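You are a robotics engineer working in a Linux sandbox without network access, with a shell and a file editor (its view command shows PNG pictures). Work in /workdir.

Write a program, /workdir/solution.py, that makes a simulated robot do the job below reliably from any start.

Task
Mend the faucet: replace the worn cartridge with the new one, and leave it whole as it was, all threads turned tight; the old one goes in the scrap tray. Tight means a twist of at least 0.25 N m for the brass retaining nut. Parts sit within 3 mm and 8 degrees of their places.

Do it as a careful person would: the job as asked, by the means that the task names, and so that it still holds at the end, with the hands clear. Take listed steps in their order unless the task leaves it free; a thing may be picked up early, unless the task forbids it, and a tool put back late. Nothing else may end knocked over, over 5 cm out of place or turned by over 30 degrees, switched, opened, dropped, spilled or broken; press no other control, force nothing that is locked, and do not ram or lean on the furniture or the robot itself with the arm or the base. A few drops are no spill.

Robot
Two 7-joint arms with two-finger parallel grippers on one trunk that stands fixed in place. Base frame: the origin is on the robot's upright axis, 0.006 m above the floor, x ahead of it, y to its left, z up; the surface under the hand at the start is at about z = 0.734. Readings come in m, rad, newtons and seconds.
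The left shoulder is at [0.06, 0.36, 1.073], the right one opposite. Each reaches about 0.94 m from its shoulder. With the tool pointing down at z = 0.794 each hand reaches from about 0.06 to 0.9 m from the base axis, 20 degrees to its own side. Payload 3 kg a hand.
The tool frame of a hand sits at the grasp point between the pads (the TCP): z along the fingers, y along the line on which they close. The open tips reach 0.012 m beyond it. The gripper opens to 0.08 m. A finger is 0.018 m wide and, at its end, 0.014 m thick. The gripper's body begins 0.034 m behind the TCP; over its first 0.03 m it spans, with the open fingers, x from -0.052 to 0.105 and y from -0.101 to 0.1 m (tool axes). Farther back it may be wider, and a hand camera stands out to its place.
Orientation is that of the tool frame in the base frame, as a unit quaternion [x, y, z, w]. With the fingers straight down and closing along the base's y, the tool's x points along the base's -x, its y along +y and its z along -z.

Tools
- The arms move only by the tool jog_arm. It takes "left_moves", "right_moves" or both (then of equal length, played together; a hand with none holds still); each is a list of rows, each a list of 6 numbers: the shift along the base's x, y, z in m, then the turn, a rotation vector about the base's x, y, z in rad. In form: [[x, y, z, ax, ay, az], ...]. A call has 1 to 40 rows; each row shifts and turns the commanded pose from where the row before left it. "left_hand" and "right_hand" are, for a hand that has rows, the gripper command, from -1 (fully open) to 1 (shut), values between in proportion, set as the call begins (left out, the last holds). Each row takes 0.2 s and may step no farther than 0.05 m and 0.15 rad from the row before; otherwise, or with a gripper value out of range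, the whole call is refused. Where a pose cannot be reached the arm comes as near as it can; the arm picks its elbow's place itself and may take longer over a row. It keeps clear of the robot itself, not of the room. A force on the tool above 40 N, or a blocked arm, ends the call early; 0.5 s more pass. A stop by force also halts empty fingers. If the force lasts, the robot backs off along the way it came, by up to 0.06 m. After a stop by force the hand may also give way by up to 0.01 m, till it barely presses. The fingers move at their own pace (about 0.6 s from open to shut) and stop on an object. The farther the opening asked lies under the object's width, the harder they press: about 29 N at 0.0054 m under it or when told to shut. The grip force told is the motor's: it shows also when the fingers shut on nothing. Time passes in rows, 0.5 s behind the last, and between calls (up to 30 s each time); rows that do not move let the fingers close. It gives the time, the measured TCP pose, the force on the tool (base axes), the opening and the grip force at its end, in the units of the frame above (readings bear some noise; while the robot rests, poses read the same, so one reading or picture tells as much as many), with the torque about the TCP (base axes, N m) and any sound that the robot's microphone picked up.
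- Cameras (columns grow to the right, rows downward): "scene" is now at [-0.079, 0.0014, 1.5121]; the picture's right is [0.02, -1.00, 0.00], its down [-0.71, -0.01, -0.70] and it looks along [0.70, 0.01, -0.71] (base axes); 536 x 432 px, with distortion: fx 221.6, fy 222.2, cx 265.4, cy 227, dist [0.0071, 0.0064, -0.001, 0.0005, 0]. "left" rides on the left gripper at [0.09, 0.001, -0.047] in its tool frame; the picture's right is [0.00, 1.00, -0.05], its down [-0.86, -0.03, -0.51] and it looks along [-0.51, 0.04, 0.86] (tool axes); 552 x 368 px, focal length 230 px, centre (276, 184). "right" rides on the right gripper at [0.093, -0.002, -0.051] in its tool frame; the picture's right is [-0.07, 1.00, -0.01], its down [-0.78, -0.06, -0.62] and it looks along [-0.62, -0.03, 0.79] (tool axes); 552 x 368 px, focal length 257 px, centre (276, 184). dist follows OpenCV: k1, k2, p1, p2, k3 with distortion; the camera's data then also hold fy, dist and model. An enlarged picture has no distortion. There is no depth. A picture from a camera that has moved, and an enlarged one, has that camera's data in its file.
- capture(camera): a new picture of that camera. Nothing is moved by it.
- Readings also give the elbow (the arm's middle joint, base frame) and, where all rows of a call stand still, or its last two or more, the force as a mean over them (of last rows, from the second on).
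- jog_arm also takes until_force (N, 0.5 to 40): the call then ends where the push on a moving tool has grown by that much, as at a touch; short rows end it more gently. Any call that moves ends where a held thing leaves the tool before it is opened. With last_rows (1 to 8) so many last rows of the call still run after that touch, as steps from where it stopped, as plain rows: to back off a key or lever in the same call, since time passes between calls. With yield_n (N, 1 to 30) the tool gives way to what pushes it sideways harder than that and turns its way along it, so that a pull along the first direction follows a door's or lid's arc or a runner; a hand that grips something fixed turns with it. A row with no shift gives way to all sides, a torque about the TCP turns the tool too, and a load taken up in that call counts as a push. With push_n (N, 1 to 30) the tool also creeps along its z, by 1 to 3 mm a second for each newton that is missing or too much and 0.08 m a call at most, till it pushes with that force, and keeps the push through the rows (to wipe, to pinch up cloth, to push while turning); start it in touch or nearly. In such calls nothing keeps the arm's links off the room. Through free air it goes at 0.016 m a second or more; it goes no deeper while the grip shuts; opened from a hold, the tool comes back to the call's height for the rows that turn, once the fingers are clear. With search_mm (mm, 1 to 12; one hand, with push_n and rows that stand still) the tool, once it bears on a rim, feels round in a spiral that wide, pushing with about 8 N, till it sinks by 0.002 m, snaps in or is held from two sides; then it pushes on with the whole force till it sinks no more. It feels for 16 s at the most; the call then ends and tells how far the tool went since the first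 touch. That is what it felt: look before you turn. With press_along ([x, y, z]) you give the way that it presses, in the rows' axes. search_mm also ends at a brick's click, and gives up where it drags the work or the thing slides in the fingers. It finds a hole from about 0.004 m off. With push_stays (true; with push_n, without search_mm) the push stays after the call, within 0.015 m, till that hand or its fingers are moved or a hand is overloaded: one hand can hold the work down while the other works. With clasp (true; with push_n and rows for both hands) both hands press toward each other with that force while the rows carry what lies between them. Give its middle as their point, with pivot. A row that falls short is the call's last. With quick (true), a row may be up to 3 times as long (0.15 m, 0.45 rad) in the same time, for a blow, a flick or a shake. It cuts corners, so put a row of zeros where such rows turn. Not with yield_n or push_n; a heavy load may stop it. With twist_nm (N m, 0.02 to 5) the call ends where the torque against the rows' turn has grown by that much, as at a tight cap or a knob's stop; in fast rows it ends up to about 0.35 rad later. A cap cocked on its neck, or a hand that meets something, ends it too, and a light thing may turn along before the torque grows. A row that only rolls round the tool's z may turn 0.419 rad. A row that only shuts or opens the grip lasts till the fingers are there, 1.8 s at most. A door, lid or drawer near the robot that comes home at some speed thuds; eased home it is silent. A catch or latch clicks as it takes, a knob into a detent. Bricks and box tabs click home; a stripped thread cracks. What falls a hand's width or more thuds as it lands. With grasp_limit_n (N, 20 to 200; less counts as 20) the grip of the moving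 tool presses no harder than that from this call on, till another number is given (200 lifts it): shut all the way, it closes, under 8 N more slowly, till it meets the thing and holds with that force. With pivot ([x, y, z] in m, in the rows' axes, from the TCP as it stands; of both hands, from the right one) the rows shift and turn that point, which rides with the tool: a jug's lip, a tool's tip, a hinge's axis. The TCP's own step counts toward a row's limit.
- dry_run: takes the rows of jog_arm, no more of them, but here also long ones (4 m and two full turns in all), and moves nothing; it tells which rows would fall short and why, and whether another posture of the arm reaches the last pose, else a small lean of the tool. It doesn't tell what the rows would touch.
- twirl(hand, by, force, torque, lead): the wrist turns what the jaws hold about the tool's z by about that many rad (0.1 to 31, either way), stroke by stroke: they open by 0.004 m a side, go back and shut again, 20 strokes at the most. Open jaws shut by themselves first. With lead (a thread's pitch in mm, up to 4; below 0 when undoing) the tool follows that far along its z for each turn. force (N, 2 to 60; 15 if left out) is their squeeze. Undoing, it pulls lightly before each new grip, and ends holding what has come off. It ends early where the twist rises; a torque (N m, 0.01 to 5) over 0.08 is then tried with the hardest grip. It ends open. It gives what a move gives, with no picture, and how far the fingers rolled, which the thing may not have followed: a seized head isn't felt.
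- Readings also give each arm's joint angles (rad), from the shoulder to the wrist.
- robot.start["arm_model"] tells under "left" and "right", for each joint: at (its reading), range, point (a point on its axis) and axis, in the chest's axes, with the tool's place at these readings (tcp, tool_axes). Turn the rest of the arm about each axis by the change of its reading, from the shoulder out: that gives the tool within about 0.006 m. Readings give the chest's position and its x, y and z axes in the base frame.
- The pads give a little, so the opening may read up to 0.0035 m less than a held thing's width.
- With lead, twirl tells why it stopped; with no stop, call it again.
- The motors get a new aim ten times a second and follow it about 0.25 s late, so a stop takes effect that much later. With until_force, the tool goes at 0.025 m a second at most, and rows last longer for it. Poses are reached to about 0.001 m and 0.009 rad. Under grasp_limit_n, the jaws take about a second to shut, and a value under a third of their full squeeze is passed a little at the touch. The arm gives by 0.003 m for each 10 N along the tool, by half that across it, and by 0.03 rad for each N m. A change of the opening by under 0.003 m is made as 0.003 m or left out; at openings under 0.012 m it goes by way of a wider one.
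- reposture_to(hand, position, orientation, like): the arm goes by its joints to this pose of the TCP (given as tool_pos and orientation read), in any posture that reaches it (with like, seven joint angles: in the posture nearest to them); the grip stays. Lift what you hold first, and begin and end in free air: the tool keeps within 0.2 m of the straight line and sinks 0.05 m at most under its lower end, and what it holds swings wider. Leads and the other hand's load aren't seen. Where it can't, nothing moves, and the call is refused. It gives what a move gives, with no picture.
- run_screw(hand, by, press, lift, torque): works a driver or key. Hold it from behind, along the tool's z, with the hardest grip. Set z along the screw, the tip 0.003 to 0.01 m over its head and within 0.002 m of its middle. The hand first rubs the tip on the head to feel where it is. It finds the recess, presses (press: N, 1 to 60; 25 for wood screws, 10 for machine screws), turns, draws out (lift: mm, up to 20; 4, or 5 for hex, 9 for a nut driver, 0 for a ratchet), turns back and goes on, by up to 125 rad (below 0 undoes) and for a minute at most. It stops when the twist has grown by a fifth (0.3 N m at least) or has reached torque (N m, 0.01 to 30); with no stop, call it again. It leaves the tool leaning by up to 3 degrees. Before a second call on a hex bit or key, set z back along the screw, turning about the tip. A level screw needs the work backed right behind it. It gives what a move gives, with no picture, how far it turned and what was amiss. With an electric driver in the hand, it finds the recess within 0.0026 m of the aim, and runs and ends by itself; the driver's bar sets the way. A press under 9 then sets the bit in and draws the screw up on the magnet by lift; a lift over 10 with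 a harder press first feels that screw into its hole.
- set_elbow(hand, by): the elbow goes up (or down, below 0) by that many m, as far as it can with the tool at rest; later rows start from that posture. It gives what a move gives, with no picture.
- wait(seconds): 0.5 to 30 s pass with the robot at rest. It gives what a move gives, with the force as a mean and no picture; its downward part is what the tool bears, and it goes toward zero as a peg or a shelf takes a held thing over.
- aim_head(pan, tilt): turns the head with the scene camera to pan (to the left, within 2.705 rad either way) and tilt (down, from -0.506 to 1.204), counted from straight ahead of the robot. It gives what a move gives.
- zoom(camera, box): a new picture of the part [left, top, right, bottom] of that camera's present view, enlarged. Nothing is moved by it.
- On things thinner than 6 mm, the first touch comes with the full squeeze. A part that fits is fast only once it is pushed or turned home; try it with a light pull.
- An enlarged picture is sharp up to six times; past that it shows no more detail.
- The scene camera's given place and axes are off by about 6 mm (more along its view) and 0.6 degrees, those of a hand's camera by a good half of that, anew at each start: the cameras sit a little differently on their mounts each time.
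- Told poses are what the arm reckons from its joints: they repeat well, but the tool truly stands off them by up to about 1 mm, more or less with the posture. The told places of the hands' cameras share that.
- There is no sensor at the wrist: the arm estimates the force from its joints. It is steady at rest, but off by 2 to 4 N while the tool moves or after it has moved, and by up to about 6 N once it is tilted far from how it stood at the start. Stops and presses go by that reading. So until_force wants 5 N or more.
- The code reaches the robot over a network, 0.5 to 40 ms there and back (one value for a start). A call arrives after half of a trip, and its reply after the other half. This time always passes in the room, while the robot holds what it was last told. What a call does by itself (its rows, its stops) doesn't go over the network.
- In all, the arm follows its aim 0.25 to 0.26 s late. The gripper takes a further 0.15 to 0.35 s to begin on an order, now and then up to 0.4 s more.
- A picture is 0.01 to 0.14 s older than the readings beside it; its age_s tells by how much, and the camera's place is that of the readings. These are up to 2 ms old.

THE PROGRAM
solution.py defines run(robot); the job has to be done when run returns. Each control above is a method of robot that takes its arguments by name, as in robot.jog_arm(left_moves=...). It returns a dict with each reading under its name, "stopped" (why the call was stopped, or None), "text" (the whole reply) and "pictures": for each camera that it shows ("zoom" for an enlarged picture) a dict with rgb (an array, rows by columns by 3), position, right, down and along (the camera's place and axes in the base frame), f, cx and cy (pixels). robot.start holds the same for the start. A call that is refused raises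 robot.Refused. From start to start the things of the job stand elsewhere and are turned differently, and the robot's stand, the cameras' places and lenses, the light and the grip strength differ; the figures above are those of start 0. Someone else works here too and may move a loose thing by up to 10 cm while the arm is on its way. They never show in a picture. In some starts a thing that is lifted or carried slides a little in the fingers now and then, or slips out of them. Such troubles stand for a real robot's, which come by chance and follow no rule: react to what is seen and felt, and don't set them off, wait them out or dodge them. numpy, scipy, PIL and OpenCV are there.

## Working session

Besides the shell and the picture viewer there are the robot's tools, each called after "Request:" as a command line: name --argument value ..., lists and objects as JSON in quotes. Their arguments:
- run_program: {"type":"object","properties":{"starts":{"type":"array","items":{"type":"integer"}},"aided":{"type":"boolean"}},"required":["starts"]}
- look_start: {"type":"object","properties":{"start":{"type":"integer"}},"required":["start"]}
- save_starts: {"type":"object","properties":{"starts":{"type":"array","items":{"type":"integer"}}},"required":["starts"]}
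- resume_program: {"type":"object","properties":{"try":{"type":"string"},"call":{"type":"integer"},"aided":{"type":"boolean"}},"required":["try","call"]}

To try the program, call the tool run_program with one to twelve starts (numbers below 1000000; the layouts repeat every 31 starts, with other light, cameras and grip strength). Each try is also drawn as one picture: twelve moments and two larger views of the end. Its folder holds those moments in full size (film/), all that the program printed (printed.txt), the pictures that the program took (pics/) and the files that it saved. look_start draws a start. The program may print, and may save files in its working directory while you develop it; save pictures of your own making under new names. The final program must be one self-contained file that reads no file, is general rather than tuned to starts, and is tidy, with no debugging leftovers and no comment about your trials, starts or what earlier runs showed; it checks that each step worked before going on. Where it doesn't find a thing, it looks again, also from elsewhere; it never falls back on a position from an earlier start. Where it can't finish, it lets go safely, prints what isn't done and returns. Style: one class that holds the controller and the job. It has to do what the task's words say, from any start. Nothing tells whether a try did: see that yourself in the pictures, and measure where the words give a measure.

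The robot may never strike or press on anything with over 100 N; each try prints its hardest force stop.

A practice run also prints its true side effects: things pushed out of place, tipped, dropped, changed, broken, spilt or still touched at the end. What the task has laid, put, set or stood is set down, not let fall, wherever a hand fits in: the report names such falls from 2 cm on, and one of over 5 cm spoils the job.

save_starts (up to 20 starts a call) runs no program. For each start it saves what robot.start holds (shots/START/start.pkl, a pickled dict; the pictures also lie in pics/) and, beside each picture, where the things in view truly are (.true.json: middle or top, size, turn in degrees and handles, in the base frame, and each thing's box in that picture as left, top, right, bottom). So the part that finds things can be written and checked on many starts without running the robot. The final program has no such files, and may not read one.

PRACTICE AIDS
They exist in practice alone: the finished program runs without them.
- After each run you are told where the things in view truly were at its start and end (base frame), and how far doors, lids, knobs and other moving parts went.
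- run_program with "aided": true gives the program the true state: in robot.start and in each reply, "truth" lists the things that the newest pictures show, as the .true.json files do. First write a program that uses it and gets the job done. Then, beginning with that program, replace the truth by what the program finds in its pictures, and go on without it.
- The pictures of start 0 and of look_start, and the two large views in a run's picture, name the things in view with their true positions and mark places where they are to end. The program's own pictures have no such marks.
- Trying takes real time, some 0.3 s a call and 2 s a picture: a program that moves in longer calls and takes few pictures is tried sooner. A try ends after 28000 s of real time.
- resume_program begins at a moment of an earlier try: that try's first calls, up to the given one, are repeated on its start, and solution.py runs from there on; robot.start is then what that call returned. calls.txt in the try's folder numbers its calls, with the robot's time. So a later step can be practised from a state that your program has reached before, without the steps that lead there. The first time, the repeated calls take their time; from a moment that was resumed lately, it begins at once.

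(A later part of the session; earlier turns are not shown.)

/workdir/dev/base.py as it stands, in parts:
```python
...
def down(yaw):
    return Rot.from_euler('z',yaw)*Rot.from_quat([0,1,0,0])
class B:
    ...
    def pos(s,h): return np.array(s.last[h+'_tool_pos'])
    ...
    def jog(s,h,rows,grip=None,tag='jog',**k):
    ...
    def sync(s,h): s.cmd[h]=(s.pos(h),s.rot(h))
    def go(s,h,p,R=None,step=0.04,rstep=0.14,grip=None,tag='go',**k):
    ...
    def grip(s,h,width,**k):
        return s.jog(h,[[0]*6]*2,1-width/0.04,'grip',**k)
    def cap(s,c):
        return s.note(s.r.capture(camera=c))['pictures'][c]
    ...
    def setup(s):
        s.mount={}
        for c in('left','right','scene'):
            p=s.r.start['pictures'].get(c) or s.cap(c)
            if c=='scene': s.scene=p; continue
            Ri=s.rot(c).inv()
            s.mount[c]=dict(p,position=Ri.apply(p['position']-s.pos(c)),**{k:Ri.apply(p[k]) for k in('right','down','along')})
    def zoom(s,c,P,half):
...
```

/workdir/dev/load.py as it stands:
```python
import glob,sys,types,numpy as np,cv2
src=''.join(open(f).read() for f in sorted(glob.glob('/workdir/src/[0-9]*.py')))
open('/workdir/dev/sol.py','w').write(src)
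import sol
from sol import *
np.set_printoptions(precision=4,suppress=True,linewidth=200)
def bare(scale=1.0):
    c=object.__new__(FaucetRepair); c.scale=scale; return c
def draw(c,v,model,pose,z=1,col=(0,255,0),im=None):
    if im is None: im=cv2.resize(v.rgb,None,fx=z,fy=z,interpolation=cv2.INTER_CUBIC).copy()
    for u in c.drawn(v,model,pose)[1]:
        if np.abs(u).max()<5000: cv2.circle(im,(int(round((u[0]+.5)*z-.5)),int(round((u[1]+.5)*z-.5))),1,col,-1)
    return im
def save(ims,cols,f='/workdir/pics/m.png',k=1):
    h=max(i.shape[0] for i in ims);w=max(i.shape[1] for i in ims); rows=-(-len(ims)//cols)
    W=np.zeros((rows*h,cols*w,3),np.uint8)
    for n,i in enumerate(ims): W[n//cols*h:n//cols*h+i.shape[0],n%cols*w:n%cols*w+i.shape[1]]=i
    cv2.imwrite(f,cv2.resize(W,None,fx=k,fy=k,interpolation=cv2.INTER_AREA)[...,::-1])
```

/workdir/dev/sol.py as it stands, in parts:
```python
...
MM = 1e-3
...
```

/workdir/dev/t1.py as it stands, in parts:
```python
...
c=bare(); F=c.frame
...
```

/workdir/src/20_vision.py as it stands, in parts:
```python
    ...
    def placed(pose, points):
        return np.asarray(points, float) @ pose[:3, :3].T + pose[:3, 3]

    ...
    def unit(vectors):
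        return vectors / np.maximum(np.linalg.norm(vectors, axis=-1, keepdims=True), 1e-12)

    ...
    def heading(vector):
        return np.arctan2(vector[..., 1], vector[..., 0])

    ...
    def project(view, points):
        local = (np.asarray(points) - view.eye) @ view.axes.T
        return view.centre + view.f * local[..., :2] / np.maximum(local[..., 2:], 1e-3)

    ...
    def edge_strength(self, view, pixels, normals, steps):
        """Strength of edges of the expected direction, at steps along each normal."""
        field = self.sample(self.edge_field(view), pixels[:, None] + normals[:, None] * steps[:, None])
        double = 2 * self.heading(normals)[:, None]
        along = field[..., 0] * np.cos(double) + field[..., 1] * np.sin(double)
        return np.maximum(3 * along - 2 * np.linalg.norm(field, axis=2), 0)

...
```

View /workdir/start0/pics/000_scene.png

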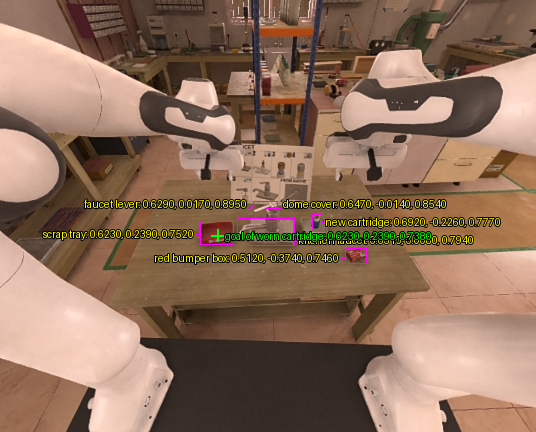

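```bash
cd /workdir/dev && python t1.py
```

```text
on_dome [ 0.6477 -0.0142  0.7335] 0.0 0.41 single [array([ 0.35, -0.57]), array([0.35, 0.04]), array([-0.07,  0.14])] 0.3
on_nut [ 0.6475 -0.0142  0.7326] -3.1 0.6 single [array([0.05, 0.02]), array([0.11, 0.04]), array([-0.14, -0.1 ])] 0.5
on_old [ 0.6478 -0.0142  0.7336] 0.0 0.47 single [array([ 0.02, -0.13]), array([ 0.02, -0.03]), array([0.02, 0.12])] 0.2
dome [ 0.4502 -0.0697  0.7341] 0.0 0.49 single [array([ 0.16, -0.15]), array([-0.19, -0.02]), array([0.07, 0.26])] 0.2
nut [0.4408 0.0402 0.7329] 7.7 0.77 single [array([ 0.02, -0.08]), array([ 0.01, -0.12]), array([-0.04,  0.29])] 0.3
old [0.4198 0.1497 0.7333] 0.0 0.48 single [array([-0.43,  0.31]), array([-0.02, -0.07]), array([0.1 , 0.06])] 0.2
new [ 0.6921 -0.2264  0.7368] 0.0 0.67 single [array([-0.04,  0.08]), array([-0.21, -0.12]), array([ 0.09, -0.04])] 0.2
lever [ 0.4735 -0.1911  0.7371] 179.0 0.57 single [array([-0.16,  0.  ]), array([ 0.05, -0.06]), array([0.1 , 0.11])] 0.2
cal [ 0.6474 -0.0142  0.8806] 122.3 0.47 single [array([0.24, 0.22]), array([-0.27,  0.33]), array([ 0.13, -0.07])] 0.7
held_lever [ 0.4633  0.0858 16.3217] [  0.4921   0.0001 -57.2937] 0.44
held_dome [ 0.1146 -0.1628 35.8781] [  0.0475  -0.     -57.2958] 0.42
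held_nut [-0.9771 -0.3364 34.5008] [  0.6561   0.0065 -57.292 ] 0.69
held_old [ 2.5812  0.2838 46.2441] [ -2.1311  -0.     -57.2561] 0.54
```

View /workdir/pics/m.png

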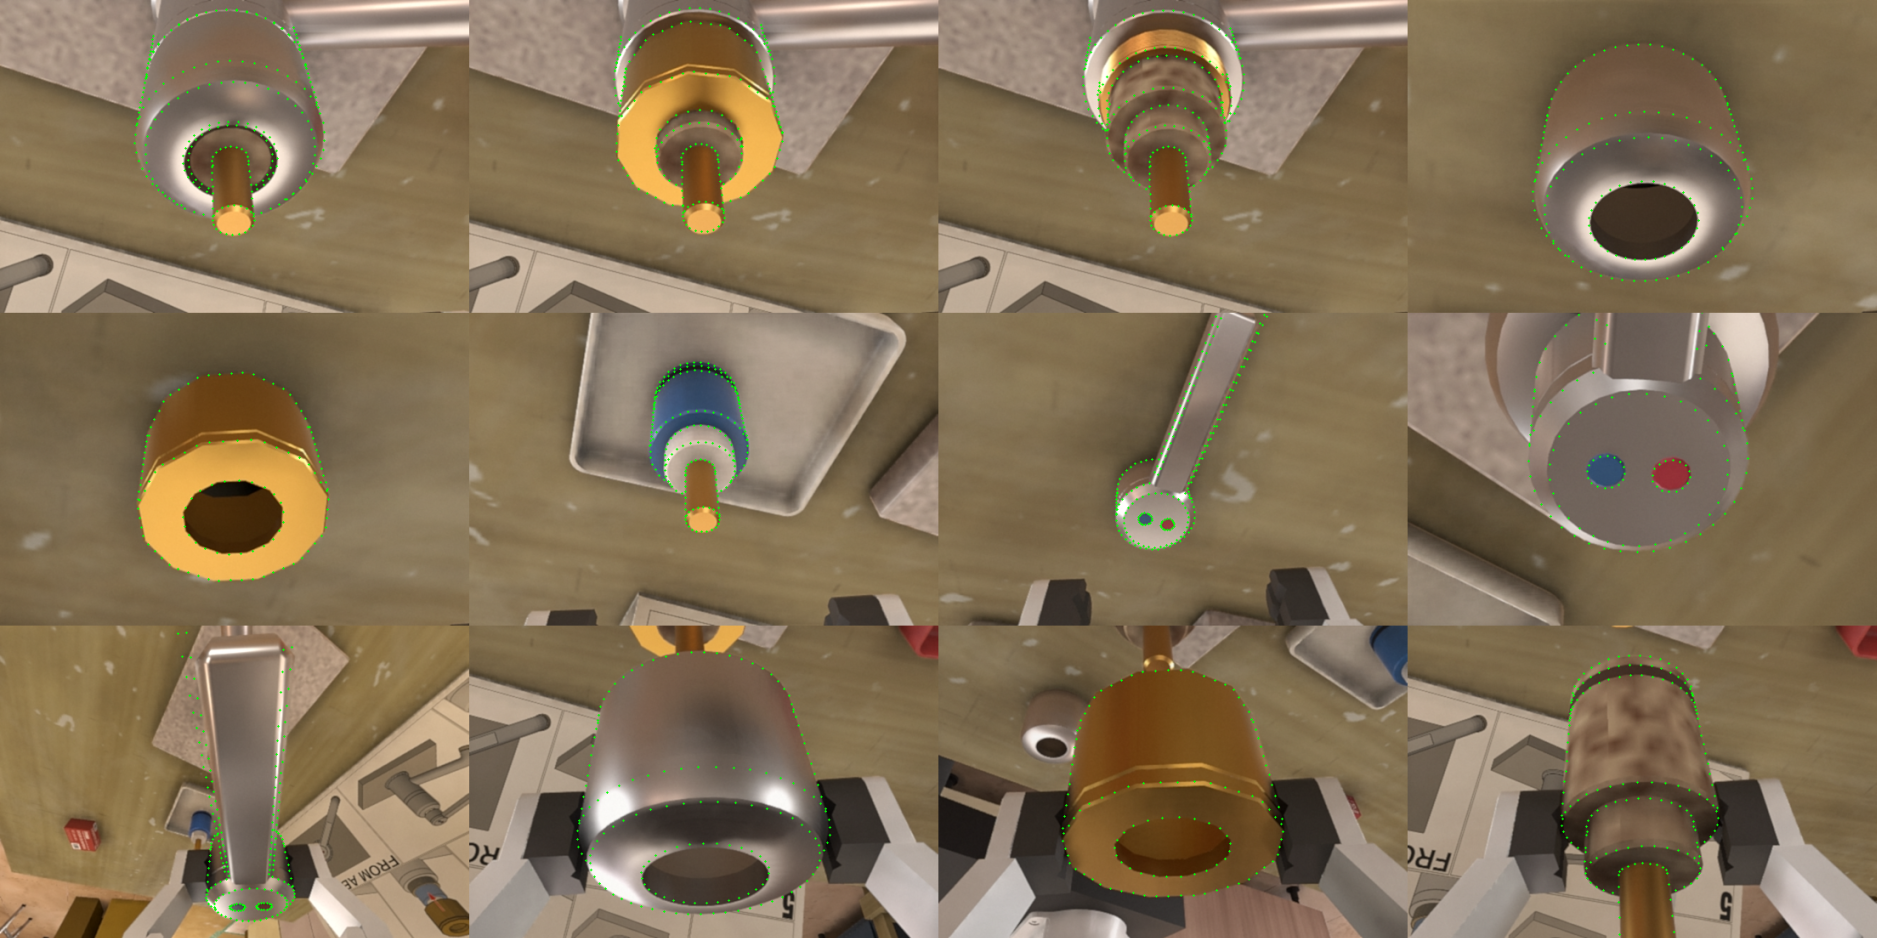

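```bash
cd /workdir/dev && cat > t2.py <<'E'
from t1 import *
def evid(name,R,Z,corners=0):
    tot=np.zeros((len(Z),len(R))); n=0
    for tag,st,vs,P,_,_ in sets:
        for nm,lift in st:
            if nm!=name or (name=='cartridge' and tag in('on_dome','on_nut')) or (name=='body' and tag!='on_old'): continue
            for v in vs:
                eye=c.placed(np.linalg.inv(P),v.eye); a=c.heading(eye)+np.linspace(-1.4,1.4,41)
                k=1
                if corners: k=np.cos(np.pi/12)/np.cos((a%(np.pi/6))-np.pi/12); t=np.floor(a/(np.pi/6))*np.pi/6+np.pi/12
                else: t=a
                rr,zz=np.meshgrid(R,Z)
                pts=np.stack([rr[...,None]*k*np.cos(a),rr[...,None]*k*np.sin(a),(zz+lift)[...,None]+0*a],-1).reshape(-1,3)*MM
                tan=np.tile(np.stack([-np.sin(t),np.cos(t),0*a],-1),(rr.size,1))
                px=c.project(v,c.placed(P,pts)); al=c.unit(c.project(v,c.placed(P,pts+1e-4*tan))-px); nrm=al[:,::-1]*[1,-1]
                s=np.concatenate([c.edge_strength(v,px[i:i+30000],nrm[i:i+30000],np.zeros(1))[:,0] for i in range(0,len(px),30000)])
                tot+=s.reshape(len(Z),len(R),-1).mean(2)**1; n+=1
    tot/=n
    pk=(tot==cv2.dilate(tot,np.ones((7,7))))&(tot>0.15)
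    print(name,sorted([(round(R[j],1),round(Z[i],1),round(tot[i,j],2)) for i,j in zip(*np.nonzero(pk))],key=lambda e:-e[2])[:14])
np.set_printoptions(legacy='1.25')
evid('dome',np.arange(10,30,.2),np.arange(-2,44,.2))
evid('nut',np.arange(10,27,.2),np.arange(-2,37,.2),12)
evid('cartridge',np.arange(3,21,.2),np.arange(-2,80,.2))
evid('lever',np.arange(10,21,.2),np.arange(-2,30,.2))
evid('body',np.arange(17,36,.2),np.arange(85,116,.2))
E
python t2.py
python - <<'E'
import sys; sys.path.insert(0,'/workdir/dev')
from load import *
from v0 import log
ims=[e['pic']['rgb'] for e in log if e['tag'] in('side_whole','side_lever','side_dome','side_dome2','side_nut2','side_old2','side_ring','side_old','side_nut')]
save(ims,3)
E
```

```text
dome [(13.2, 42.4, 0.65), (25.2, 39.4, 0.58), (27.8, -0.8, 0.49), (11.4, 41.4, 0.34), (17.0, 42.0, 0.26), (16.0, 43.8, 0.23), (27.8, 29.6, 0.22), (27.6, 36.4, 0.18), (27.8, 18.6, 0.17), (27.8, 20.6, 0.17), (27.8, 24.4, 0.17), (27.8, 35.0, 0.17), (27.8, 10.2, 0.16), (28.0, 11.8, 0.16)]
nut [(25.0, 0.2, 0.63), (13.0, 34.0, 0.63), (25.0, 33.4, 0.56), (24.8, 30.2, 0.45), (24.8, 34.6, 0.45), (25.2, 29.4, 0.42), (23.0, 27.4, 0.3), (22.2, 28.2, 0.26), (20.6, 21.0, 0.21), (19.8, 21.4, 0.21), (20.2, 24.8, 0.19), (19.2, 25.0, 0.18), (18.0, 17.8, 0.17), (25.0, 8.4, 0.16)]
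cartridge [(4.8, 51.8, 0.74), (18.4, 9.2, 0.47), (12.4, 41.0, 0.45), (18.4, 5.4, 0.44), (11.0, 51.4, 0.43), (18.0, 1.0, 0.42), (17.0, 40.6, 0.42), (18.4, 21.6, 0.36), (20.8, 8.0, 0.31), (5.2, 76.2, 0.3), (16.4, 3.0, 0.29), (18.4, 16.6, 0.29), (13.0, 52.4, 0.29), (18.6, 41.6, 0.28)]
lever [(17.8, 24.0, 0.44), (14.6, 27.2, 0.4), (17.8, 0.6, 0.28), (17.8, 18.2, 0.26)]
body [(18.6, 110.6, 0.77), (22.0, 99.4, 0.69), (27.2, 99.2, 0.51), (21.4, 112.4, 0.51), (27.6, 97.0, 0.46), (18.2, 104.6, 0.38), (23.8, 89.6, 0.29), (17.2, 110.8, 0.29), (22.0, 110.0, 0.21), (22.0, 89.8, 0.2), (20.6, 86.0, 0.19), (17.0, 115.8, 0.19), (27.4, 88.4, 0.17), (26.8, 86.4, 0.16)]
```

View /workdir/pics/m.png

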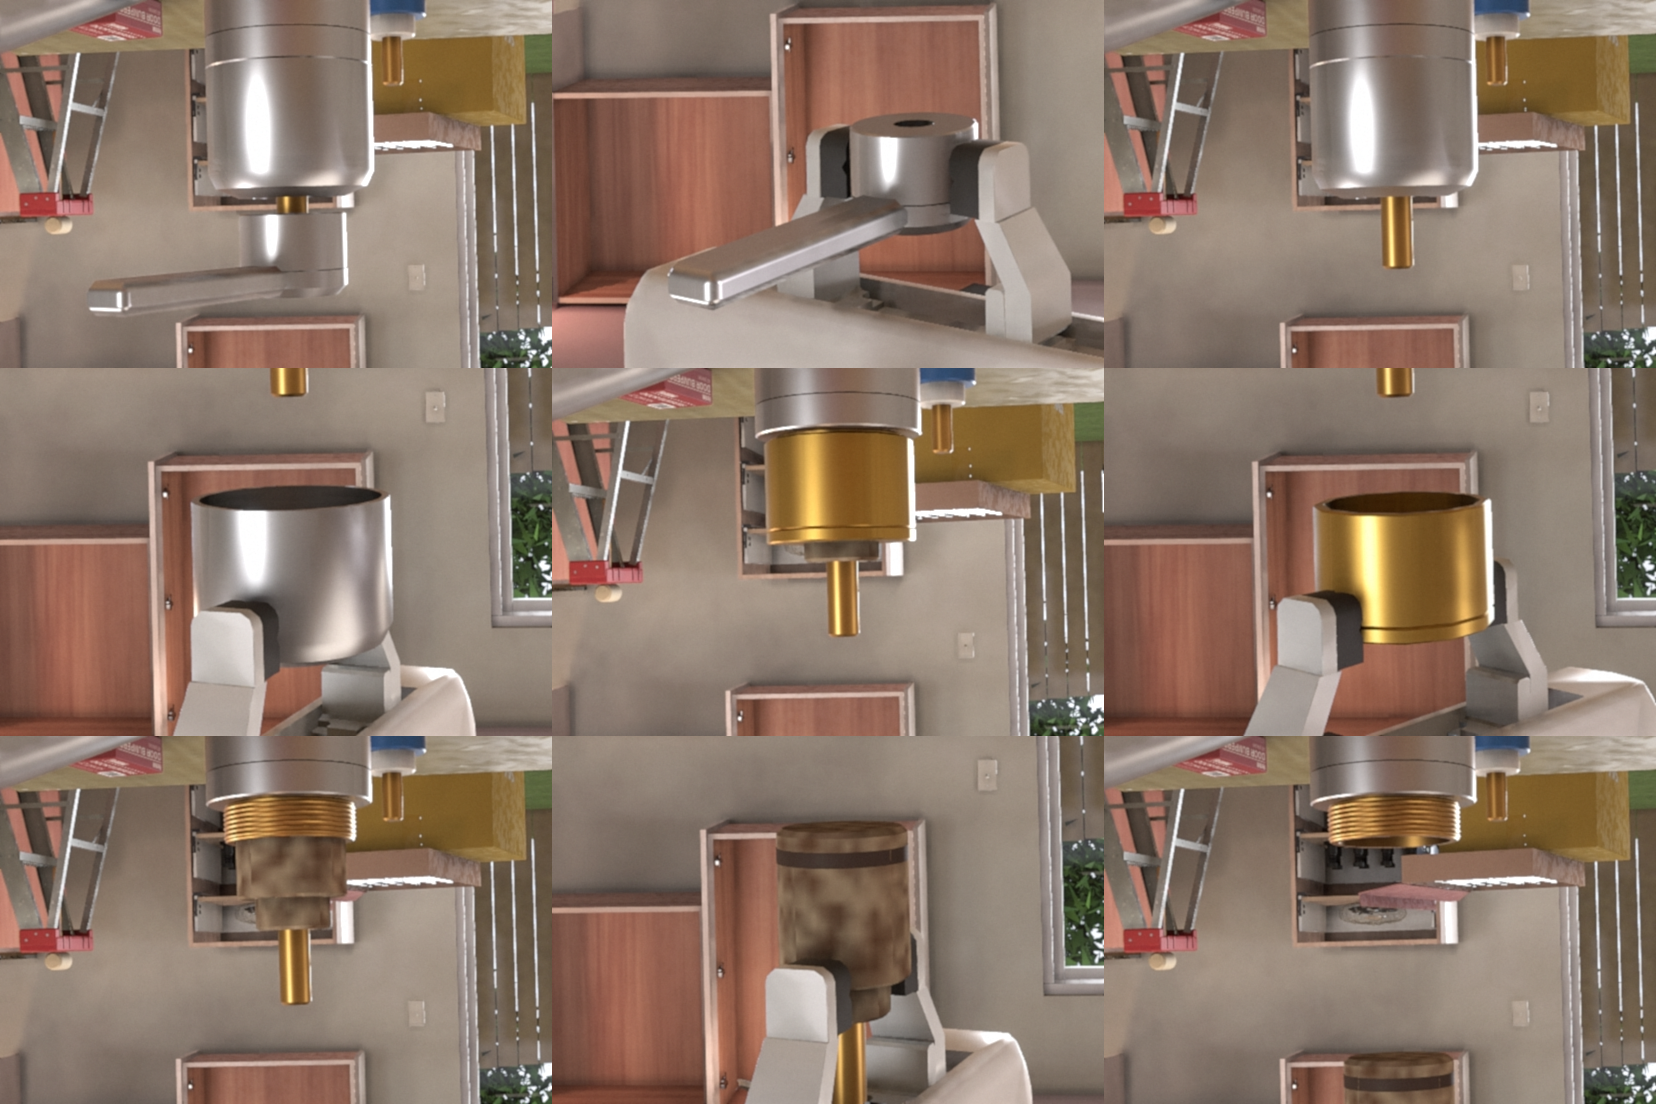

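```bash
cd /workdir/dev && cat > e10.py <<'E'
import pickle
def run(robot):
    b=B(robot); b.setup(); h='right'; log=[]
    def shot(tag,c,P,half):
        p=b.zoom(c,P,half) if half else b.cap(c)
        log.append(dict(tag=tag,cam=c,pic=p,truth=dict(b.truth),last={k:v for k,v in b.last.items() if k not in('pictures','truth')}))
    try: job(robot,b,h,shot)
    finally: pickle.dump(log,open('log.pkl','wb'))
    print('\n'*3000)
def job(robot,b,h,shot):
    ax=np.array([0.6475,-0.0142]); lv=b.truth['faucet lever']; top=lv['foot_top_z'][1]
    T=0.7335; s=1
    N=np.array([0.6921,-0.2264])
    b.go('right',[0.45,-0.42,1.15])
    c='left'
    b.go(c,[ax[0],0.3,1.05],down(-1.57))
    b.go(c,[ax[0]+0.02,ax[1]+0.27,T+0.2],down(-1.62)*Rot.from_euler('y',-1.0))
    def side(tag): shot(tag,'left',[*ax,T+0.14*s],0.06)
    def settle(P):
        for i in range(3):
            e=np.array(P)-b.pos(h)
            if np.linalg.norm(e[:2])<0.00025: break
            b.jog(h,[[*e,0,0,0]],tag='settle')
    def take(P,z,R,w):
        b.go(h,[*P,T+0.23],R,grip=1-w/0.04,tag='over'); b.go(h,[*P,z],R,step=0.02,tag='down'); settle([*P,z]); b.grip(h,0)
    def put(P,z,R,w):
        b.go(h,[*P,T+0.23],R,tag='over'); b.go(h,[*P,z+0.004],R,step=0.02,tag='down'); b.go(h,[*P,z],R,step=0.001,tag='set'); p=b.pos(h); b.grip(h,w); up(); return p[:2]
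    def up(): b.go(h,[*b.cmd[h][0][:2],T+0.23],step=0.01,tag='up')
    def held(tag):
        shot(tag,h,None,0); shot(tag,h,b.pos(h)+[0,0,-0.015],0.04); shot(tag+'_faucet',h,[*ax,T+0.125],0.045)
    def creep(n,d=0.001,lim=28):
        for i in range(n):
            r=b.jog(h,[[0,0,-d,0,0,0]],tag='creep')
            if r[h+'_wrist_force'][2]>lim: break
    RL=down(np.radians(122.4))
    take(ax,top-0.012,RL,0.056); shot('fixed_lever',h,None,0); up(); held('held_lever')
    RL2=down(0)*Rot.from_euler('y',np.radians(-13))
    pl=put([0.47,-0.19],T+0.0305*s-0.012,RL2,0.056)
    take(ax,T+0.135*s,down(0.4),0.08); held('fixed_dome'); up(); pd=put([0.45,-0.07],T+0.036*s,down(0.4),0.08)
    y0=np.radians(-3+15-90)
    take(ax,T+0.135*s,down(y0),0.065); held('fixed_nut')
    for i in range(4):
        b.jog(h,[[0,0,0.0015*20/360,0,0,np.radians(20)]]*15,tag='stroke')
        z=b.pos(h)[2]
        b.jog(h,[[0,0,0.002,0,0,0]]*2+[[0]*6],tag='pull')
        if b.pos(h)[2]>z+0.003: break
        b.jog(h,[[0,0,-0.002,0,0,0]]*2,tag='back')
        b.grip(h,0.065)
        b.jog(h,[[0,0,0,0,0,-np.radians(20)]]*15,tag='return'); b.grip(h,0)
    up(); b.go(h,[*ax,T+0.23],down(1.5)); pn=put([0.44,0.04],T+0.034*s,down(0.4),0.08)
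    take(ax,T+0.135*s,down(0.4),0.056); held('fixed_old'); up()
    put([0.42,0.15],T+0.046*s,down(0.4),0.056)
    take(N,T+0.004+0.044,down(0.4),0.056); up(); b.go(h,[*ax,T+0.23]); held('held_new')
    b.go(h,[*ax,T+0.159],step=0.02); settle([*ax,T+0.159]); creep(22,0.002,33); b.sync(h); b.grip(h,0.056); side('new in'); up()
    take(pn,T+0.034,down(0.4),0.08); up(); b.go(h,[*ax,T+0.23],down(2)); b.go(h,[*ax,T+0.23],down(3.9)); held('held_nut')
    b.go(h,[*ax,T+0.168],step=0.02); settle([*ax,T+0.168]); b.go(h,[*b.cmd[h][0][:2],T+0.149],step=0.005); settle([*ax,T+0.149]); creep(16,0.001,6); side('nut on')
    for i in range(5):
        tight=False
        for k in range(15):
            r=b.jog(h,[[0,0,-0.0015*10/360,0,0,-np.radians(10)]]*2,tag='screw %d'%(i*300+k*20+20),twist_nm=0.6)
            if r['stopped'] or r[h+'_torque'][2]>0.6: tight=True; break
        side('turn')
        if tight:
            for k in range(4): b.jog(h,[[0,0,0,0,0,-np.radians(1)]]+[[0]*6]*2,tag='more')
        b.grip(h,0.065)
        if tight: break
        b.jog(h,[[0,0,0,0,0,np.radians(20)]]*15,tag='return'); b.grip(h,0)
    up(); b.go(h,[*ax,T+0.23],down(1.2))
    take(pd,T+0.036,down(0.4),0.08); up(); b.go(h,[*ax,T+0.23]); held('held_dome')
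    b.go(h,[*ax,T+0.174],step=0.02); settle([*ax,T+0.174]); creep(3,0.002,8); creep(5,0.005,8); creep(26,0.001,30); side('dome on'); b.grip(h,0.08); up()
    take(pl,T+0.0305*s-0.012,RL2,0.056); up(); b.go(h,[*ax,T+0.23],RL); held('held_lever2')
    b.go(h,[*ax,T+0.184],step=0.02); settle([*ax,T+0.184]); creep(6,0.002,8); creep(28,0.001,30); side('lever on'); b.grip(h,0.056); up(); side('end')
E
cat base.py e10.py > ../solution.py
```

```text
(no output)
```

Request:
run_program --starts '[0]' --aided true

```text
start 0: the program crashed; ended at 119 s after 72 calls; force stops 0; side effects: fc old is still touched; picture: runs/016_start0/film.png
truly, at the start (base frame, m): kitchen faucet middle [0.631, 0.008, 0.794], turned -92.0 degrees; new cartridge middle [0.692, -0.226, 0.777], turned -162.0 degrees; dome cover middle [0.647, -0.014, 0.854], turned -92.0 degrees; faucet lever middle [0.629, 0.017, 0.895], turned -92.0 degrees; scrap tray top [0.623, 0.239, 0.738], turned -80.0 degrees; scrap tray middle [0.623, 0.239, 0.752], turned -80.0 degrees; red bumper box middle [0.512, -0.374, 0.746], turned -72.0 degrees
truly, at the end (base frame, m): kitchen faucet middle [0.631, 0.008, 0.794], turned -92.0 degrees; new cartridge middle [0.692, -0.226, 0.777], turned -162.0 degrees; brass retaining nut middle [0.441, 0.042, 0.751], turned -112.0 degrees; dome cover middle [0.451, -0.069, 0.755], turned -92.0 degrees; faucet lever middle [0.512, -0.188, 0.743], turned 152.0 degrees; worn cartridge middle [0.647, -0.014, 0.891], turned -93.0 degrees; scrap tray top [0.623, 0.239, 0.738], turned -80.0 degrees; scrap tray middle [0.623, 0.239, 0.752], turned -80.0 degrees; white parts tray middle [0.686, -0.218, 0.743], turned -87.0 degrees; faucet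 leaflet middle [0.945, -0.008, 0.867], turned -93.0 degrees; red bumper box middle [0.512, -0.374, 0.746], turned -72.0 degrees
 yaw -137.9 F [0.8, 0.1, -2.9] T [0.05, 0.01, 0.01] w 0.0479 28.8 | []
pull t 92.5 p [ 0.6476 -0.0143  0.8767] yaw -138.2 F [0.0, -0.3, -2.4] T [0.06, -0.06, 0.02] w 0.0479 29.3 | []
up t 94.9 p [ 0.6479 -0.0146  0.9632] yaw -138.2 F [0.4, 0.1, -1.7] T [0.07, -0.04, 0.12] w 0.0476 29.3 | []
go t 98.8 p [ 0.6472 -0.0129  0.9638] yaw 86.3 F [-0.2, -0.8, -2.4] T [0.12, 0.02, 0.04] w 0.0476 28.7 | []
over t 101.0 p [0.4402 0.0423 0.9632] yaw 23.3 F [0.4, 0.1, -1.9] T [0.01, -0.12, 0.06] w 0.0476 28.5 | []
down t 103.5 p [0.4411 0.0418 0.7713] yaw 23.4 F [0.6, 0.0, -0.7] T [0.0, -0.11, 0.1] w 0.0476 28.6 | []
set t 105.0 p [0.4411 0.042  0.7702] yaw 23.3 F [1.7, 0.3, 3.4] T [-0.11, 0.04, 0.07] w 0.0476 28.7 | []
grip t 106.8 p [0.441  0.042  0.7702] yaw 23.4 F [0.6, 1.3, -0.3] T [-0.19, -0.03, 0.07] w 0.0798 0.0 | []
up t 111.3 p [0.4405 0.0421 0.963 ] yaw 23.3 F [1.5, -1.3, -0.9] T [0.19, 0.18, -0.02] w 0.0798 0.0 | []
over t 113.0 p [ 0.6484 -0.0121  0.9637] yaw 23.4 F [-0.3, 0.5, -1.2] T [-0.09, -0.03, 0.0] w 0.0556 0.1 | []
down t 114.5 p [ 0.6482 -0.012   0.8689] yaw 23.4 F [-0.7, -0.8, -1.0] T [0.13, -0.1, 0.07] w 0.0556 0.1 | []
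settle t 115.2 p [ 0.6474 -0.0143  0.8677] yaw 23.3 F [-0.2, 0.3, -0.7] T [0.01, -0.05, 0.01] w 0.0556 0.0 | []
grip t 117.2 p [ 0.6473 -0.0143  0.8678] yaw 23.3 F [-0.2, -0.5, -1.1] T [0.09, -0.13, -0.01] w 0.0357 29.1 | []
    T worn cartridge [0.647, -0.014, 0.861] [0.037, 0.037, 0.077] -93.0 0 [0.823, 0.9]
up t 118.8 p [ 0.6474 -0.0144  0.919 ] yaw 23.3 F [-0.4, -0.4, -1.9] T [0.04, 0.01, -0.01] w 0.0105 28.5 | ['stopped in row 6 (right hand): the held thing left the tool; the commanded pose is now the measured one']
Traceback (most recent call last):
  File "solution.py", line 76, in run
    try: job(robot,b,h,shot)
         ~~~^^^^^^^^^^^^^^^^
  File "solution.py", line 120, in job
    take(ax,T+0.135*s,down(0.4),0.056); held('fixed_old'); up()
                                                           ~~^^
  File "solution.py", line 97, in up
    def up(): b.go(h,[*b.cmd[h][0][:2],T+0.23],step=0.01,tag='up')
              ~~~~^^^^^^^^^^^^^^^^^^^^^^^^^^^^^^^^^^^^^^^^^^^^^^^^
  File "solution.py", line 44, in go
    assert np.linalg.norm(s.pos(h)-p)<0.01
           ^^^^^^^^^^^^^^^^^^^^^^^^^^^^^^^
AssertionError
```

```bash
cd /workdir && cut -c1-200 runs/016_start0/printed.txt | grep -v '^$' | head -80; grep -l "left the tool" runs/*/printed.txt
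```

```text
go t 1.5 p [ 0.4497 -0.4204  1.1496] yaw 0.0 F [0.3, 0.3, -1.0] T [0.09, 0.11, 0.05] w 0.0801 0.0 | []
go t 4.5 p [0.6467 0.2998 1.0502] yaw -90.0 F [-1.1, -0.4, 1.5] T [0.0, -0.2, -0.01] w 0.0801 0.2 | []
go t 6.6 p [0.6669 0.2555 0.9339] yaw -93.2 F [2.1, 1.8, 0.9] T [-0.28, 0.15, -0.04] w 0.0801 0.0 | []
over t 10.3 p [ 0.647  -0.0132  0.9626] yaw 122.8 F [2.0, -1.3, -1.1] T [0.12, 0.1, 0.05] w 0.056 0.0 | []
down t 11.6 p [ 0.6472 -0.0132  0.8966] yaw 122.5 F [0.9, -0.7, 0.1] T [0.09, 0.05, 0.04] w 0.056 0.1 | []
settle t 12.3 p [ 0.6472 -0.0142  0.8963] yaw 122.5 F [1.0, 0.4, -0.4] T [-0.1, 0.09, 0.18] w 0.056 0.1 | []
settle t 13.0 p [ 0.6473 -0.014   0.8974] yaw 122.5 F [0.2, -0.3, -1.0] T [0.04, 0.05, 0.19] w 0.056 0.1 | []
settle t 13.7 p [ 0.6473 -0.014   0.8974] yaw 122.5 F [0.0, -0.3, -1.1] T [0.03, 0.03, 0.18] w 0.056 0.1 | []
grip t 15.2 p [ 0.6475 -0.0141  0.8972] yaw 122.5 F [-2.1, -2.7, -0.9] T [0.15, -0.01, 0.1] w 0.035 29.1 | []
up t 17.2 p [ 0.6478 -0.0143  0.9627] yaw 122.5 F [1.1, 0.7, -1.3] T [-0.18, 0.11, 0.02] w 0.035 29.3 | ['heard: pop']
    T kitchen faucet [0.631, 0.008, 0.794] [0.251, 0.181, 0.119] -92.0 0 [0.734, 0.853]
    T new cartridge [0.692, -0.226, 0.777] [0.037, 0.037, 0.077] -162.0 0 [0.738, 0.815]
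    T dome cover [0.647, -0.014, 0.854] [0.056, 0.056, 0.042] -92.0 0 [0.833, 0.875]
    T faucet lever [0.629, 0.017, 0.961] [0.095, 0.075, 0.027] -92.0 0 [0.947, 0.974]
    T worn cartridge [0.647, -0.014, 0.861] [0.037, 0.037, 0.077] -92.0 0 [0.823, 0.9]
    T scrap tray [0.623, 0.239, 0.752] [0.146, 0.103, 0.035] -80.0 0 [0.734, 0.769]
    T white parts tray [0.686, -0.218, 0.743] [0.116, 0.1, 0.018] -87.0 0 [0.734, 0.752]
    T faucet leaflet [0.945, -0.008, 0.867] [0.42, 0.193, 0.265] -93.0 0 [0.734, 0.999]
    T red bumper box [0.512, -0.374, 0.746] [0.066, 0.043, 0.024] -72.0 0 [0.734, 0.758]
    T brass retaining nut [0.647, -0.014, 0.852] [0.05, 0.05, 0.034] -92.0 0 [0.835, 0.869]
over t 21.0 p [ 0.4701 -0.1893  0.9626] yaw 0.6 F [0.1, 1.5, -2.2] T [-0.21, -0.08, 0.01] w 0.035 29.5 | []
down t 23.7 p [ 0.4705 -0.1899  0.7546] yaw 0.1 F [1.2, -1.5, -1.5] T [0.15, 0.05, 0.05] w 0.035 28.7 | []
set t 25.2 p [ 0.4706 -0.1883  0.7531] yaw 0.1 F [1.5, 3.0, 3.4] T [-0.17, 0.18, 0.0] w 0.035 29.0 | []
grip t 27.4 p [ 0.4704 -0.1884  0.753 ] yaw 0.1 F [1.4, 1.2, -0.4] T [-0.15, 0.02, 0.02] w 0.056 0.1 | []
up t 32.3 p [ 0.4701 -0.1885  0.9614] yaw 0.1 F [1.6, -1.4, 0.2] T [0.08, 0.08, 0.06] w 0.056 0.0 | []
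over t 34.2 p [ 0.6481 -0.0136  0.9621] yaw 23.1 F [-0.4, -2.1, -0.9] T [0.24, -0.1, -0.07] w 0.0801 0.1 | []
down t 35.7 p [ 0.6477 -0.0126  0.8672] yaw 23.0 F [0.1, -2.0, -1.3] T [0.16, -0.03, 0.08] w 0.0801 0.0 | []
settle t 36.4 p [ 0.6479 -0.0149  0.8685] yaw 23.0 F [0.2, -0.6, -1.6] T [0.13, 0.04, 0.11] w 0.0801 0.1 | []
settle t 37.1 p [ 0.6476 -0.0138  0.8685] yaw 23.0 F [0.7, -0.6, -1.8] T [0.04, 0.05, 0.08] w 0.0801 0.1 | []
settle t 37.9 p [ 0.6476 -0.0138  0.8685] yaw 23.0 F [0.8, -0.3, -1.8] T [0.0, 0.07, 0.07] w 0.0801 0.1 | []
grip t 39.7 p [ 0.6472 -0.0141  0.8686] yaw 23.0 F [1.7, -0.1, -1.8] T [-0.02, 0.2, 0.11] w 0.0549 28.8 | []
    T faucet lever [0.512, -0.188, 0.743] [0.095, 0.075, 0.027] 152.0 13 [0.716, 0.77]
up t 42.2 p [ 0.6474 -0.0145  0.9628] yaw 23.0 F [0.7, 0.8, -2.5] T [-0.11, 0.0, -0.01] w 0.0549 29.0 | ['heard: pop']
over t 44.7 p [ 0.4505 -0.0685  0.9628] yaw 23.0 F [1.0, -1.1, -2.3] T [0.21, 0.04, -0.02] w 0.0549 29.1 | []
down t 47.2 p [ 0.4507 -0.0687  0.7724] yaw 22.8 F [0.5, 0.3, -0.7] T [-0.06, 0.05, 0.04] w 0.0549 28.8 | []
set t 48.7 p [ 0.451  -0.0685  0.7689] yaw 23.0 F [-0.7, -0.5, 2.1] T [-0.19, 0.01, 0.03] w 0.0549 28.5 | []
grip t 50.8 p [ 0.4511 -0.0686  0.7682] yaw 23.0 F [0.7, -0.3, -1.5] T [-0.05, -0.1, 0.09] w 0.0801 0.0 | []
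up t 55.3 p [ 0.4498 -0.0692  0.962 ] yaw 23.0 F [1.1, 0.1, -2.3] T [-0.09, 0.09, -0.02] w 0.0801 0.0 | []
over t 58.4 p [ 0.6481 -0.0128  0.9623] yaw -78.1 F [1.0, -0.5, -0.8] T [0.11, 0.11, 0.07] w 0.0651 0.0 | []
down t 59.9 p [ 0.6482 -0.0132  0.8673] yaw -77.9 F [0.0, -0.3, -1.8] T [-0.11, -0.04, 0.01] w 0.0651 0.1 | []
settle t 60.6 p [ 0.6472 -0.0146  0.8682] yaw -77.9 F [1.1, -0.4, -1.5] T [-0.07, -0.02, 0.02] w 0.0651 0.0 | []
settle t 61.3 p [ 0.6473 -0.0138  0.8687] yaw -77.9 F [0.9, 0.2, -1.6] T [-0.08, -0.02, 0.11] w 0.0651 0.0 | []
settle t 62.0 p [ 0.6474 -0.0141  0.8685] yaw -77.9 F [1.0, 0.3, -1.5] T [-0.07, -0.01, 0.1] w 0.0651 0.1 | []
grip t 63.9 p [ 0.6476 -0.0143  0.8683] yaw -77.8 F [1.6, 0.3, -0.1] T [-0.15, 0.58, 0.19] w 0.0479 29.1 | []
    T dome cover [0.451, -0.069, 0.755] [0.056, 0.056, 0.042] -92.0 0 [0.734, 0.776]
stroke t 67.5 p [ 0.6475 -0.0141  0.8698] yaw -137.7 F [1.9, 0.8, -2.7] T [-0.38, 0.08, 0.04] w 0.0479 28.8 | []
pull t 68.6 p [ 0.6475 -0.0141  0.8698] yaw -138.1 F [2.8, 0.7, -11.2] T [0.23, 0.08, 0.04] w 0.0479 29.0 | []
back t 69.5 p [ 0.6475 -0.0141  0.8698] yaw -138.1 F [1.3, 0.0, -4.6] T [-0.15, 0.25, -0.04] w 0.0479 28.7 | []
grip t 70.6 p [ 0.6479 -0.0141  0.8702] yaw -138.1 F [2.1, 0.3, -2.9] T [-0.08, 0.12, -0.01] w 0.0648 0.1 | []
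return t 74.1 p [ 0.6476 -0.0142  0.8706] yaw -78.1 F [0.1, -2.0, -0.8] T [0.25, -0.04, 0.0] w 0.0648 0.1 | []
grip t 75.9 p [ 0.6474 -0.0141  0.8701] yaw -78.0 F [-0.5, -1.6, 0.8] T [0.1, 0.2, -0.02] w 0.0479 28.9 | []
stroke t 79.5 p [ 0.6475 -0.0142  0.8714] yaw -137.5 F [1.0, -0.4, -0.5] T [0.07, 0.07, 0.0] w 0.0479 29.0 | []
pull t 80.6 p [ 0.6475 -0.0142  0.8714] yaw -137.8 F [3.1, 1.0, -9.2] T [0.11, 0.03, 0.01] w 0.0479 28.9 | []
back t 81.5 p [ 0.6475 -0.0142  0.8714] yaw -137.8 F [0.7, -1.0, -1.2] T [0.07, 0.11, 0.01] w 0.0479 28.8 | []
grip t 82.6 p [ 0.6475 -0.0143  0.8714] yaw -137.8 F [0.2, 0.1, -0.4] T [-0.03, -0.06, -0.03] w 0.0648 0.1 | []
return t 86.1 p [ 0.6478 -0.0139  0.8719] yaw -78.1 F [0.9, -1.1, -0.8] T [0.14, 0.11, 0.09] w 0.0648 0.0 | []
grip t 87.9 p [ 0.6474 -0.0141  0.8719] yaw -77.9 F [0.7, -1.1, -1.0] T [0.05, 0.1, 0.04] w 0.0479 29.3 | []
stroke t 91.4 p [ 0.6476 -0.0144  0.8734] yaw -137.9 F [0.8, 0.1, -2.9] T [0.05, 0.01, 0.01] w 0.0479 28.8 | []
pull t 92.5 p [ 0.6476 -0.0143  0.8767] yaw -138.2 F [0.0, -0.3, -2.4] T [0.06, -0.06, 0.02] w 0.0479 29.3 | []
up t 94.9 p [ 0.6479 -0.0146  0.9632] yaw -138.2 F [0.4, 0.1, -1.7] T [0.07, -0.04, 0.12] w 0.0476 29.3 | []
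go t 98.8 p [ 0.6472 -0.0129  0.9638] yaw 86.3 F [-0.2, -0.8, -2.4] T [0.12, 0.02, 0.04] w 0.0476 28.7 | []
over t 101.0 p [0.4402 0.0423 0.9632] yaw 23.3 F [0.4, 0.1, -1.9] T [0.01, -0.12, 0.06] w 0.0476 28.5 | []
down t 103.5 p [0.4411 0.0418 0.7713] yaw 23.4 F [0.6, 0.0, -0.7] T [0.0, -0.11, 0.1] w 0.0476 28.6 | []
set t 105.0 p [0.4411 0.042  0.7702] yaw 23.3 F [1.7, 0.3, 3.4] T [-0.11, 0.04, 0.07] w 0.0476 28.7 | []
grip t 106.8 p [0.441  0.042  0.7702] yaw 23.4 F [0.6, 1.3, -0.3] T [-0.19, -0.03, 0.07] w 0.0798 0.0 | []
up t 111.3 p [0.4405 0.0421 0.963 ] yaw 23.3 F [1.5, -1.3, -0.9] T [0.19, 0.18, -0.02] w 0.0798 0.0 | []
over t 113.0 p [ 0.6484 -0.0121  0.9637] yaw 23.4 F [-0.3, 0.5, -1.2] T [-0.09, -0.03, 0.0] w 0.0556 0.1 | []
down t 114.5 p [ 0.6482 -0.012   0.8689] yaw 23.4 F [-0.7, -0.8, -1.0] T [0.13, -0.1, 0.07] w 0.0556 0.1 | []
settle t 115.2 p [ 0.6474 -0.0143  0.8677] yaw 23.3 F [-0.2, 0.3, -0.7] T [0.01, -0.05, 0.01] w 0.0556 0.0 | []
grip t 117.2 p [ 0.6473 -0.0143  0.8678] yaw 23.3 F [-0.2, -0.5, -1.1] T [0.09, -0.13, -0.01] w 0.0357 29.1 | []
    T worn cartridge [0.647, -0.014, 0.861] [0.037, 0.037, 0.077] -93.0 0 [0.823, 0.9]
up t 118.8 p [ 0.6474 -0.0144  0.919 ] yaw 23.3 F [-0.4, -0.4, -1.9] T [0.04, 0.01, -0.01] w 0.0105 28.5 | ['stopped in row 6 (right hand): the held thing left the tool; the commanded pose is now the 
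Traceback (most recent call last):
  File "solution.py", line 76, in run
    try: job(robot,b,h,shot)
         ~~~^^^^^^^^^^^^^^^^
runs/016_start0/printed.txt
```

```bash
cd /workdir/dev && python - <<'E'
s=open('e10.py').read()
s=s.replace("take(ax,T+0.135*s,down(0.4),0.056); held('fixed_old'); up()","take(ax,T+0.154*s,down(0.4),0.04); held('fixed_old'); [b.jog(h,[[0,0,0.003,0,0,0]],tag='out') for _ in range(10)]; up(); held('held_old')")
s=s.replace("put([0.42,0.15],T+0.046*s,down(0.4),0.056)","put([0.42,0.15],T+0.0655*s,down(0.4),0.04)")
s=s.replace("take(N,T+0.004+0.044,down(0.4),0.056)","take(N,T+0.004+0.0655,down(0.4),0.04)")
s=s.replace("b.go(h,[*ax,T+0.159],step=0.02); settle([*ax,T+0.159]); creep(22,0.002,33)","b.go(h,[*ax,T+0.181],step=0.02); settle([*ax,T+0.181]); creep(24,0.002,31)")
open('e10.py','w').write(s)
E
cat base.py e10.py > ../solution.py
```

```text
(no output)
```

Request:
run_program --starts '[0]' --aided true

```text
start 0: the program crashed; ended at 176 s after 133 calls; force stops 0; side effects: none; picture: runs/017_start0/film.png
truly, at the start (base frame, m): kitchen faucet middle [0.631, 0.008, 0.794], turned -92.0 degrees; new cartridge middle [0.692, -0.226, 0.777], turned -162.0 degrees; dome cover middle [0.647, -0.014, 0.854], turned -92.0 degrees; faucet lever middle [0.629, 0.017, 0.895], turned -92.0 degrees; scrap tray top [0.623, 0.239, 0.738], turned -80.0 degrees; scrap tray middle [0.623, 0.239, 0.752], turned -80.0 degrees; red bumper box middle [0.512, -0.374, 0.746], turned -72.0 degrees
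truly, at the end (base frame, m): kitchen faucet middle [0.631, 0.008, 0.794], turned -92.0 degrees; new cartridge middle [0.648, -0.014, 0.862], turned -163.0 degrees; brass retaining nut middle [0.44, 0.042, 0.751], turned -112.0 degrees; dome cover middle [0.451, -0.069, 0.755], turned -92.0 degrees; faucet lever middle [0.512, -0.188, 0.743], turned 152.0 degrees; worn cartridge middle [0.421, 0.152, 0.773], turned -93.0 degrees; scrap tray top [0.623, 0.239, 0.738], turned -80.0 degrees; scrap tray middle [0.623, 0.239, 0.752], turned -80.0 degrees; white parts tray middle [0.686, -0.218, 0.743], turned -87.0 degrees; faucet leaflet middle [0.945, -0.008, 0.867], turned -93.0 degrees; red bumper box middle [0.512, -0.374, 0.746], turned -72.0 degrees
eep t 164.5 p [ 0.6484 -0.0136  0.8963] yaw 23.2 F [-3.4, -2.5, 15.5] T [-0.04, -0.04, 0.04] w 0.0105 29.7 | []
creep t 165.2 p [ 0.6484 -0.0133  0.8943] yaw 23.3 F [-1.7, -2.6, 14.5] T [-0.04, 0.04, 0.13] w 0.0105 29.0 | []
creep t 165.9 p [ 0.6486 -0.0135  0.8922] yaw 23.3 F [-0.6, -2.2, 14.7] T [-0.05, 0.14, 0.14] w 0.0105 29.0 | []
creep t 166.7 p [ 0.6486 -0.0135  0.8906] yaw 23.3 F [-2.6, -2.5, 14.6] T [-0.03, -0.11, 0.12] w 0.0105 29.1 | []
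creep t 167.4 p [ 0.6487 -0.0134  0.8887] yaw 23.3 F [-1.9, -2.4, 14.7] T [0.03, 0.13, 0.11] w 0.0105 29.5 | []
creep t 168.1 p [ 0.6484 -0.0133  0.8879] yaw 23.3 F [-2.8, -3.2, 15.9] T [-0.02, 0.04, 0.14] w 0.0105 28.9 | []
creep t 168.8 p [ 0.6484 -0.0133  0.8879] yaw 23.3 F [-4.2, -4.4, 19.1] T [0.0, 0.05, 0.12] w 0.0105 28.9 | []
creep t 169.5 p [ 0.6484 -0.0133  0.8879] yaw 23.3 F [-5.9, -5.3, 23.0] T [-0.03, 0.08, 0.16] w 0.0105 28.8 | []
creep t 170.2 p [ 0.6484 -0.0133  0.8877] yaw 23.3 F [-8.5, -6.7, 26.6] T [0.09, -0.23, 0.13] w 0.0105 29.1 | []
creep t 170.9 p [ 0.6485 -0.0133  0.8877] yaw 23.3 F [-9.1, -7.6, 30.5] T [-0.03, 0.03, 0.1] w 0.0105 28.8 | []
creep t 171.7 p [ 0.6485 -0.0133  0.8877] yaw 23.3 F [-10.7, -8.5, 34.3] T [-0.06, 0.05, 0.1] w 0.0105 29.3 | []
grip t 174.2 p [ 0.6486 -0.0132  0.8869] yaw 23.3 F [-1.2, -0.4, -1.5] T [0.07, -0.16, 0.14] w 0.0563 0.0 | []
    T new cartridge [0.648, -0.014, 0.862] [0.037, 0.037, 0.077] -163.0 0 [0.823, 0.9]
up t 176.4 p [ 0.6473 -0.0141  0.9431] yaw 23.3 F [-0.6, 0.0, -1.2] T [-0.08, -0.08, 0.03] w 0.0563 0.0 | []
Traceback (most recent call last):
  File "solution.py", line 76, in run
    try: job(robot,b,h,shot)
         ~~~^^^^^^^^^^^^^^^^
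  File "solution.py", line 123, in job
    b.go(h,[*ax,T+0.181],step=0.02); settle([*ax,T+0.181]); creep(24,0.002,31); b.sync(h); b.grip(h,0.056); side('new in'); up()
                                                                                                                            ~~^^
  File "solution.py", line 97, in up
    def up(): b.go(h,[*b.cmd[h][0][:2],T+0.23],step=0.01,tag='up')
              ~~~~^^^^^^^^^^^^^^^^^^^^^^^^^^^^^^^^^^^^^^^^^^^^^^^^
  File "solution.py", line 44, in go
    assert np.linalg.norm(s.pos(h)-p)<0.01
           ^^^^^^^^^^^^^^^^^^^^^^^^^^^^^^^
AssertionError
```

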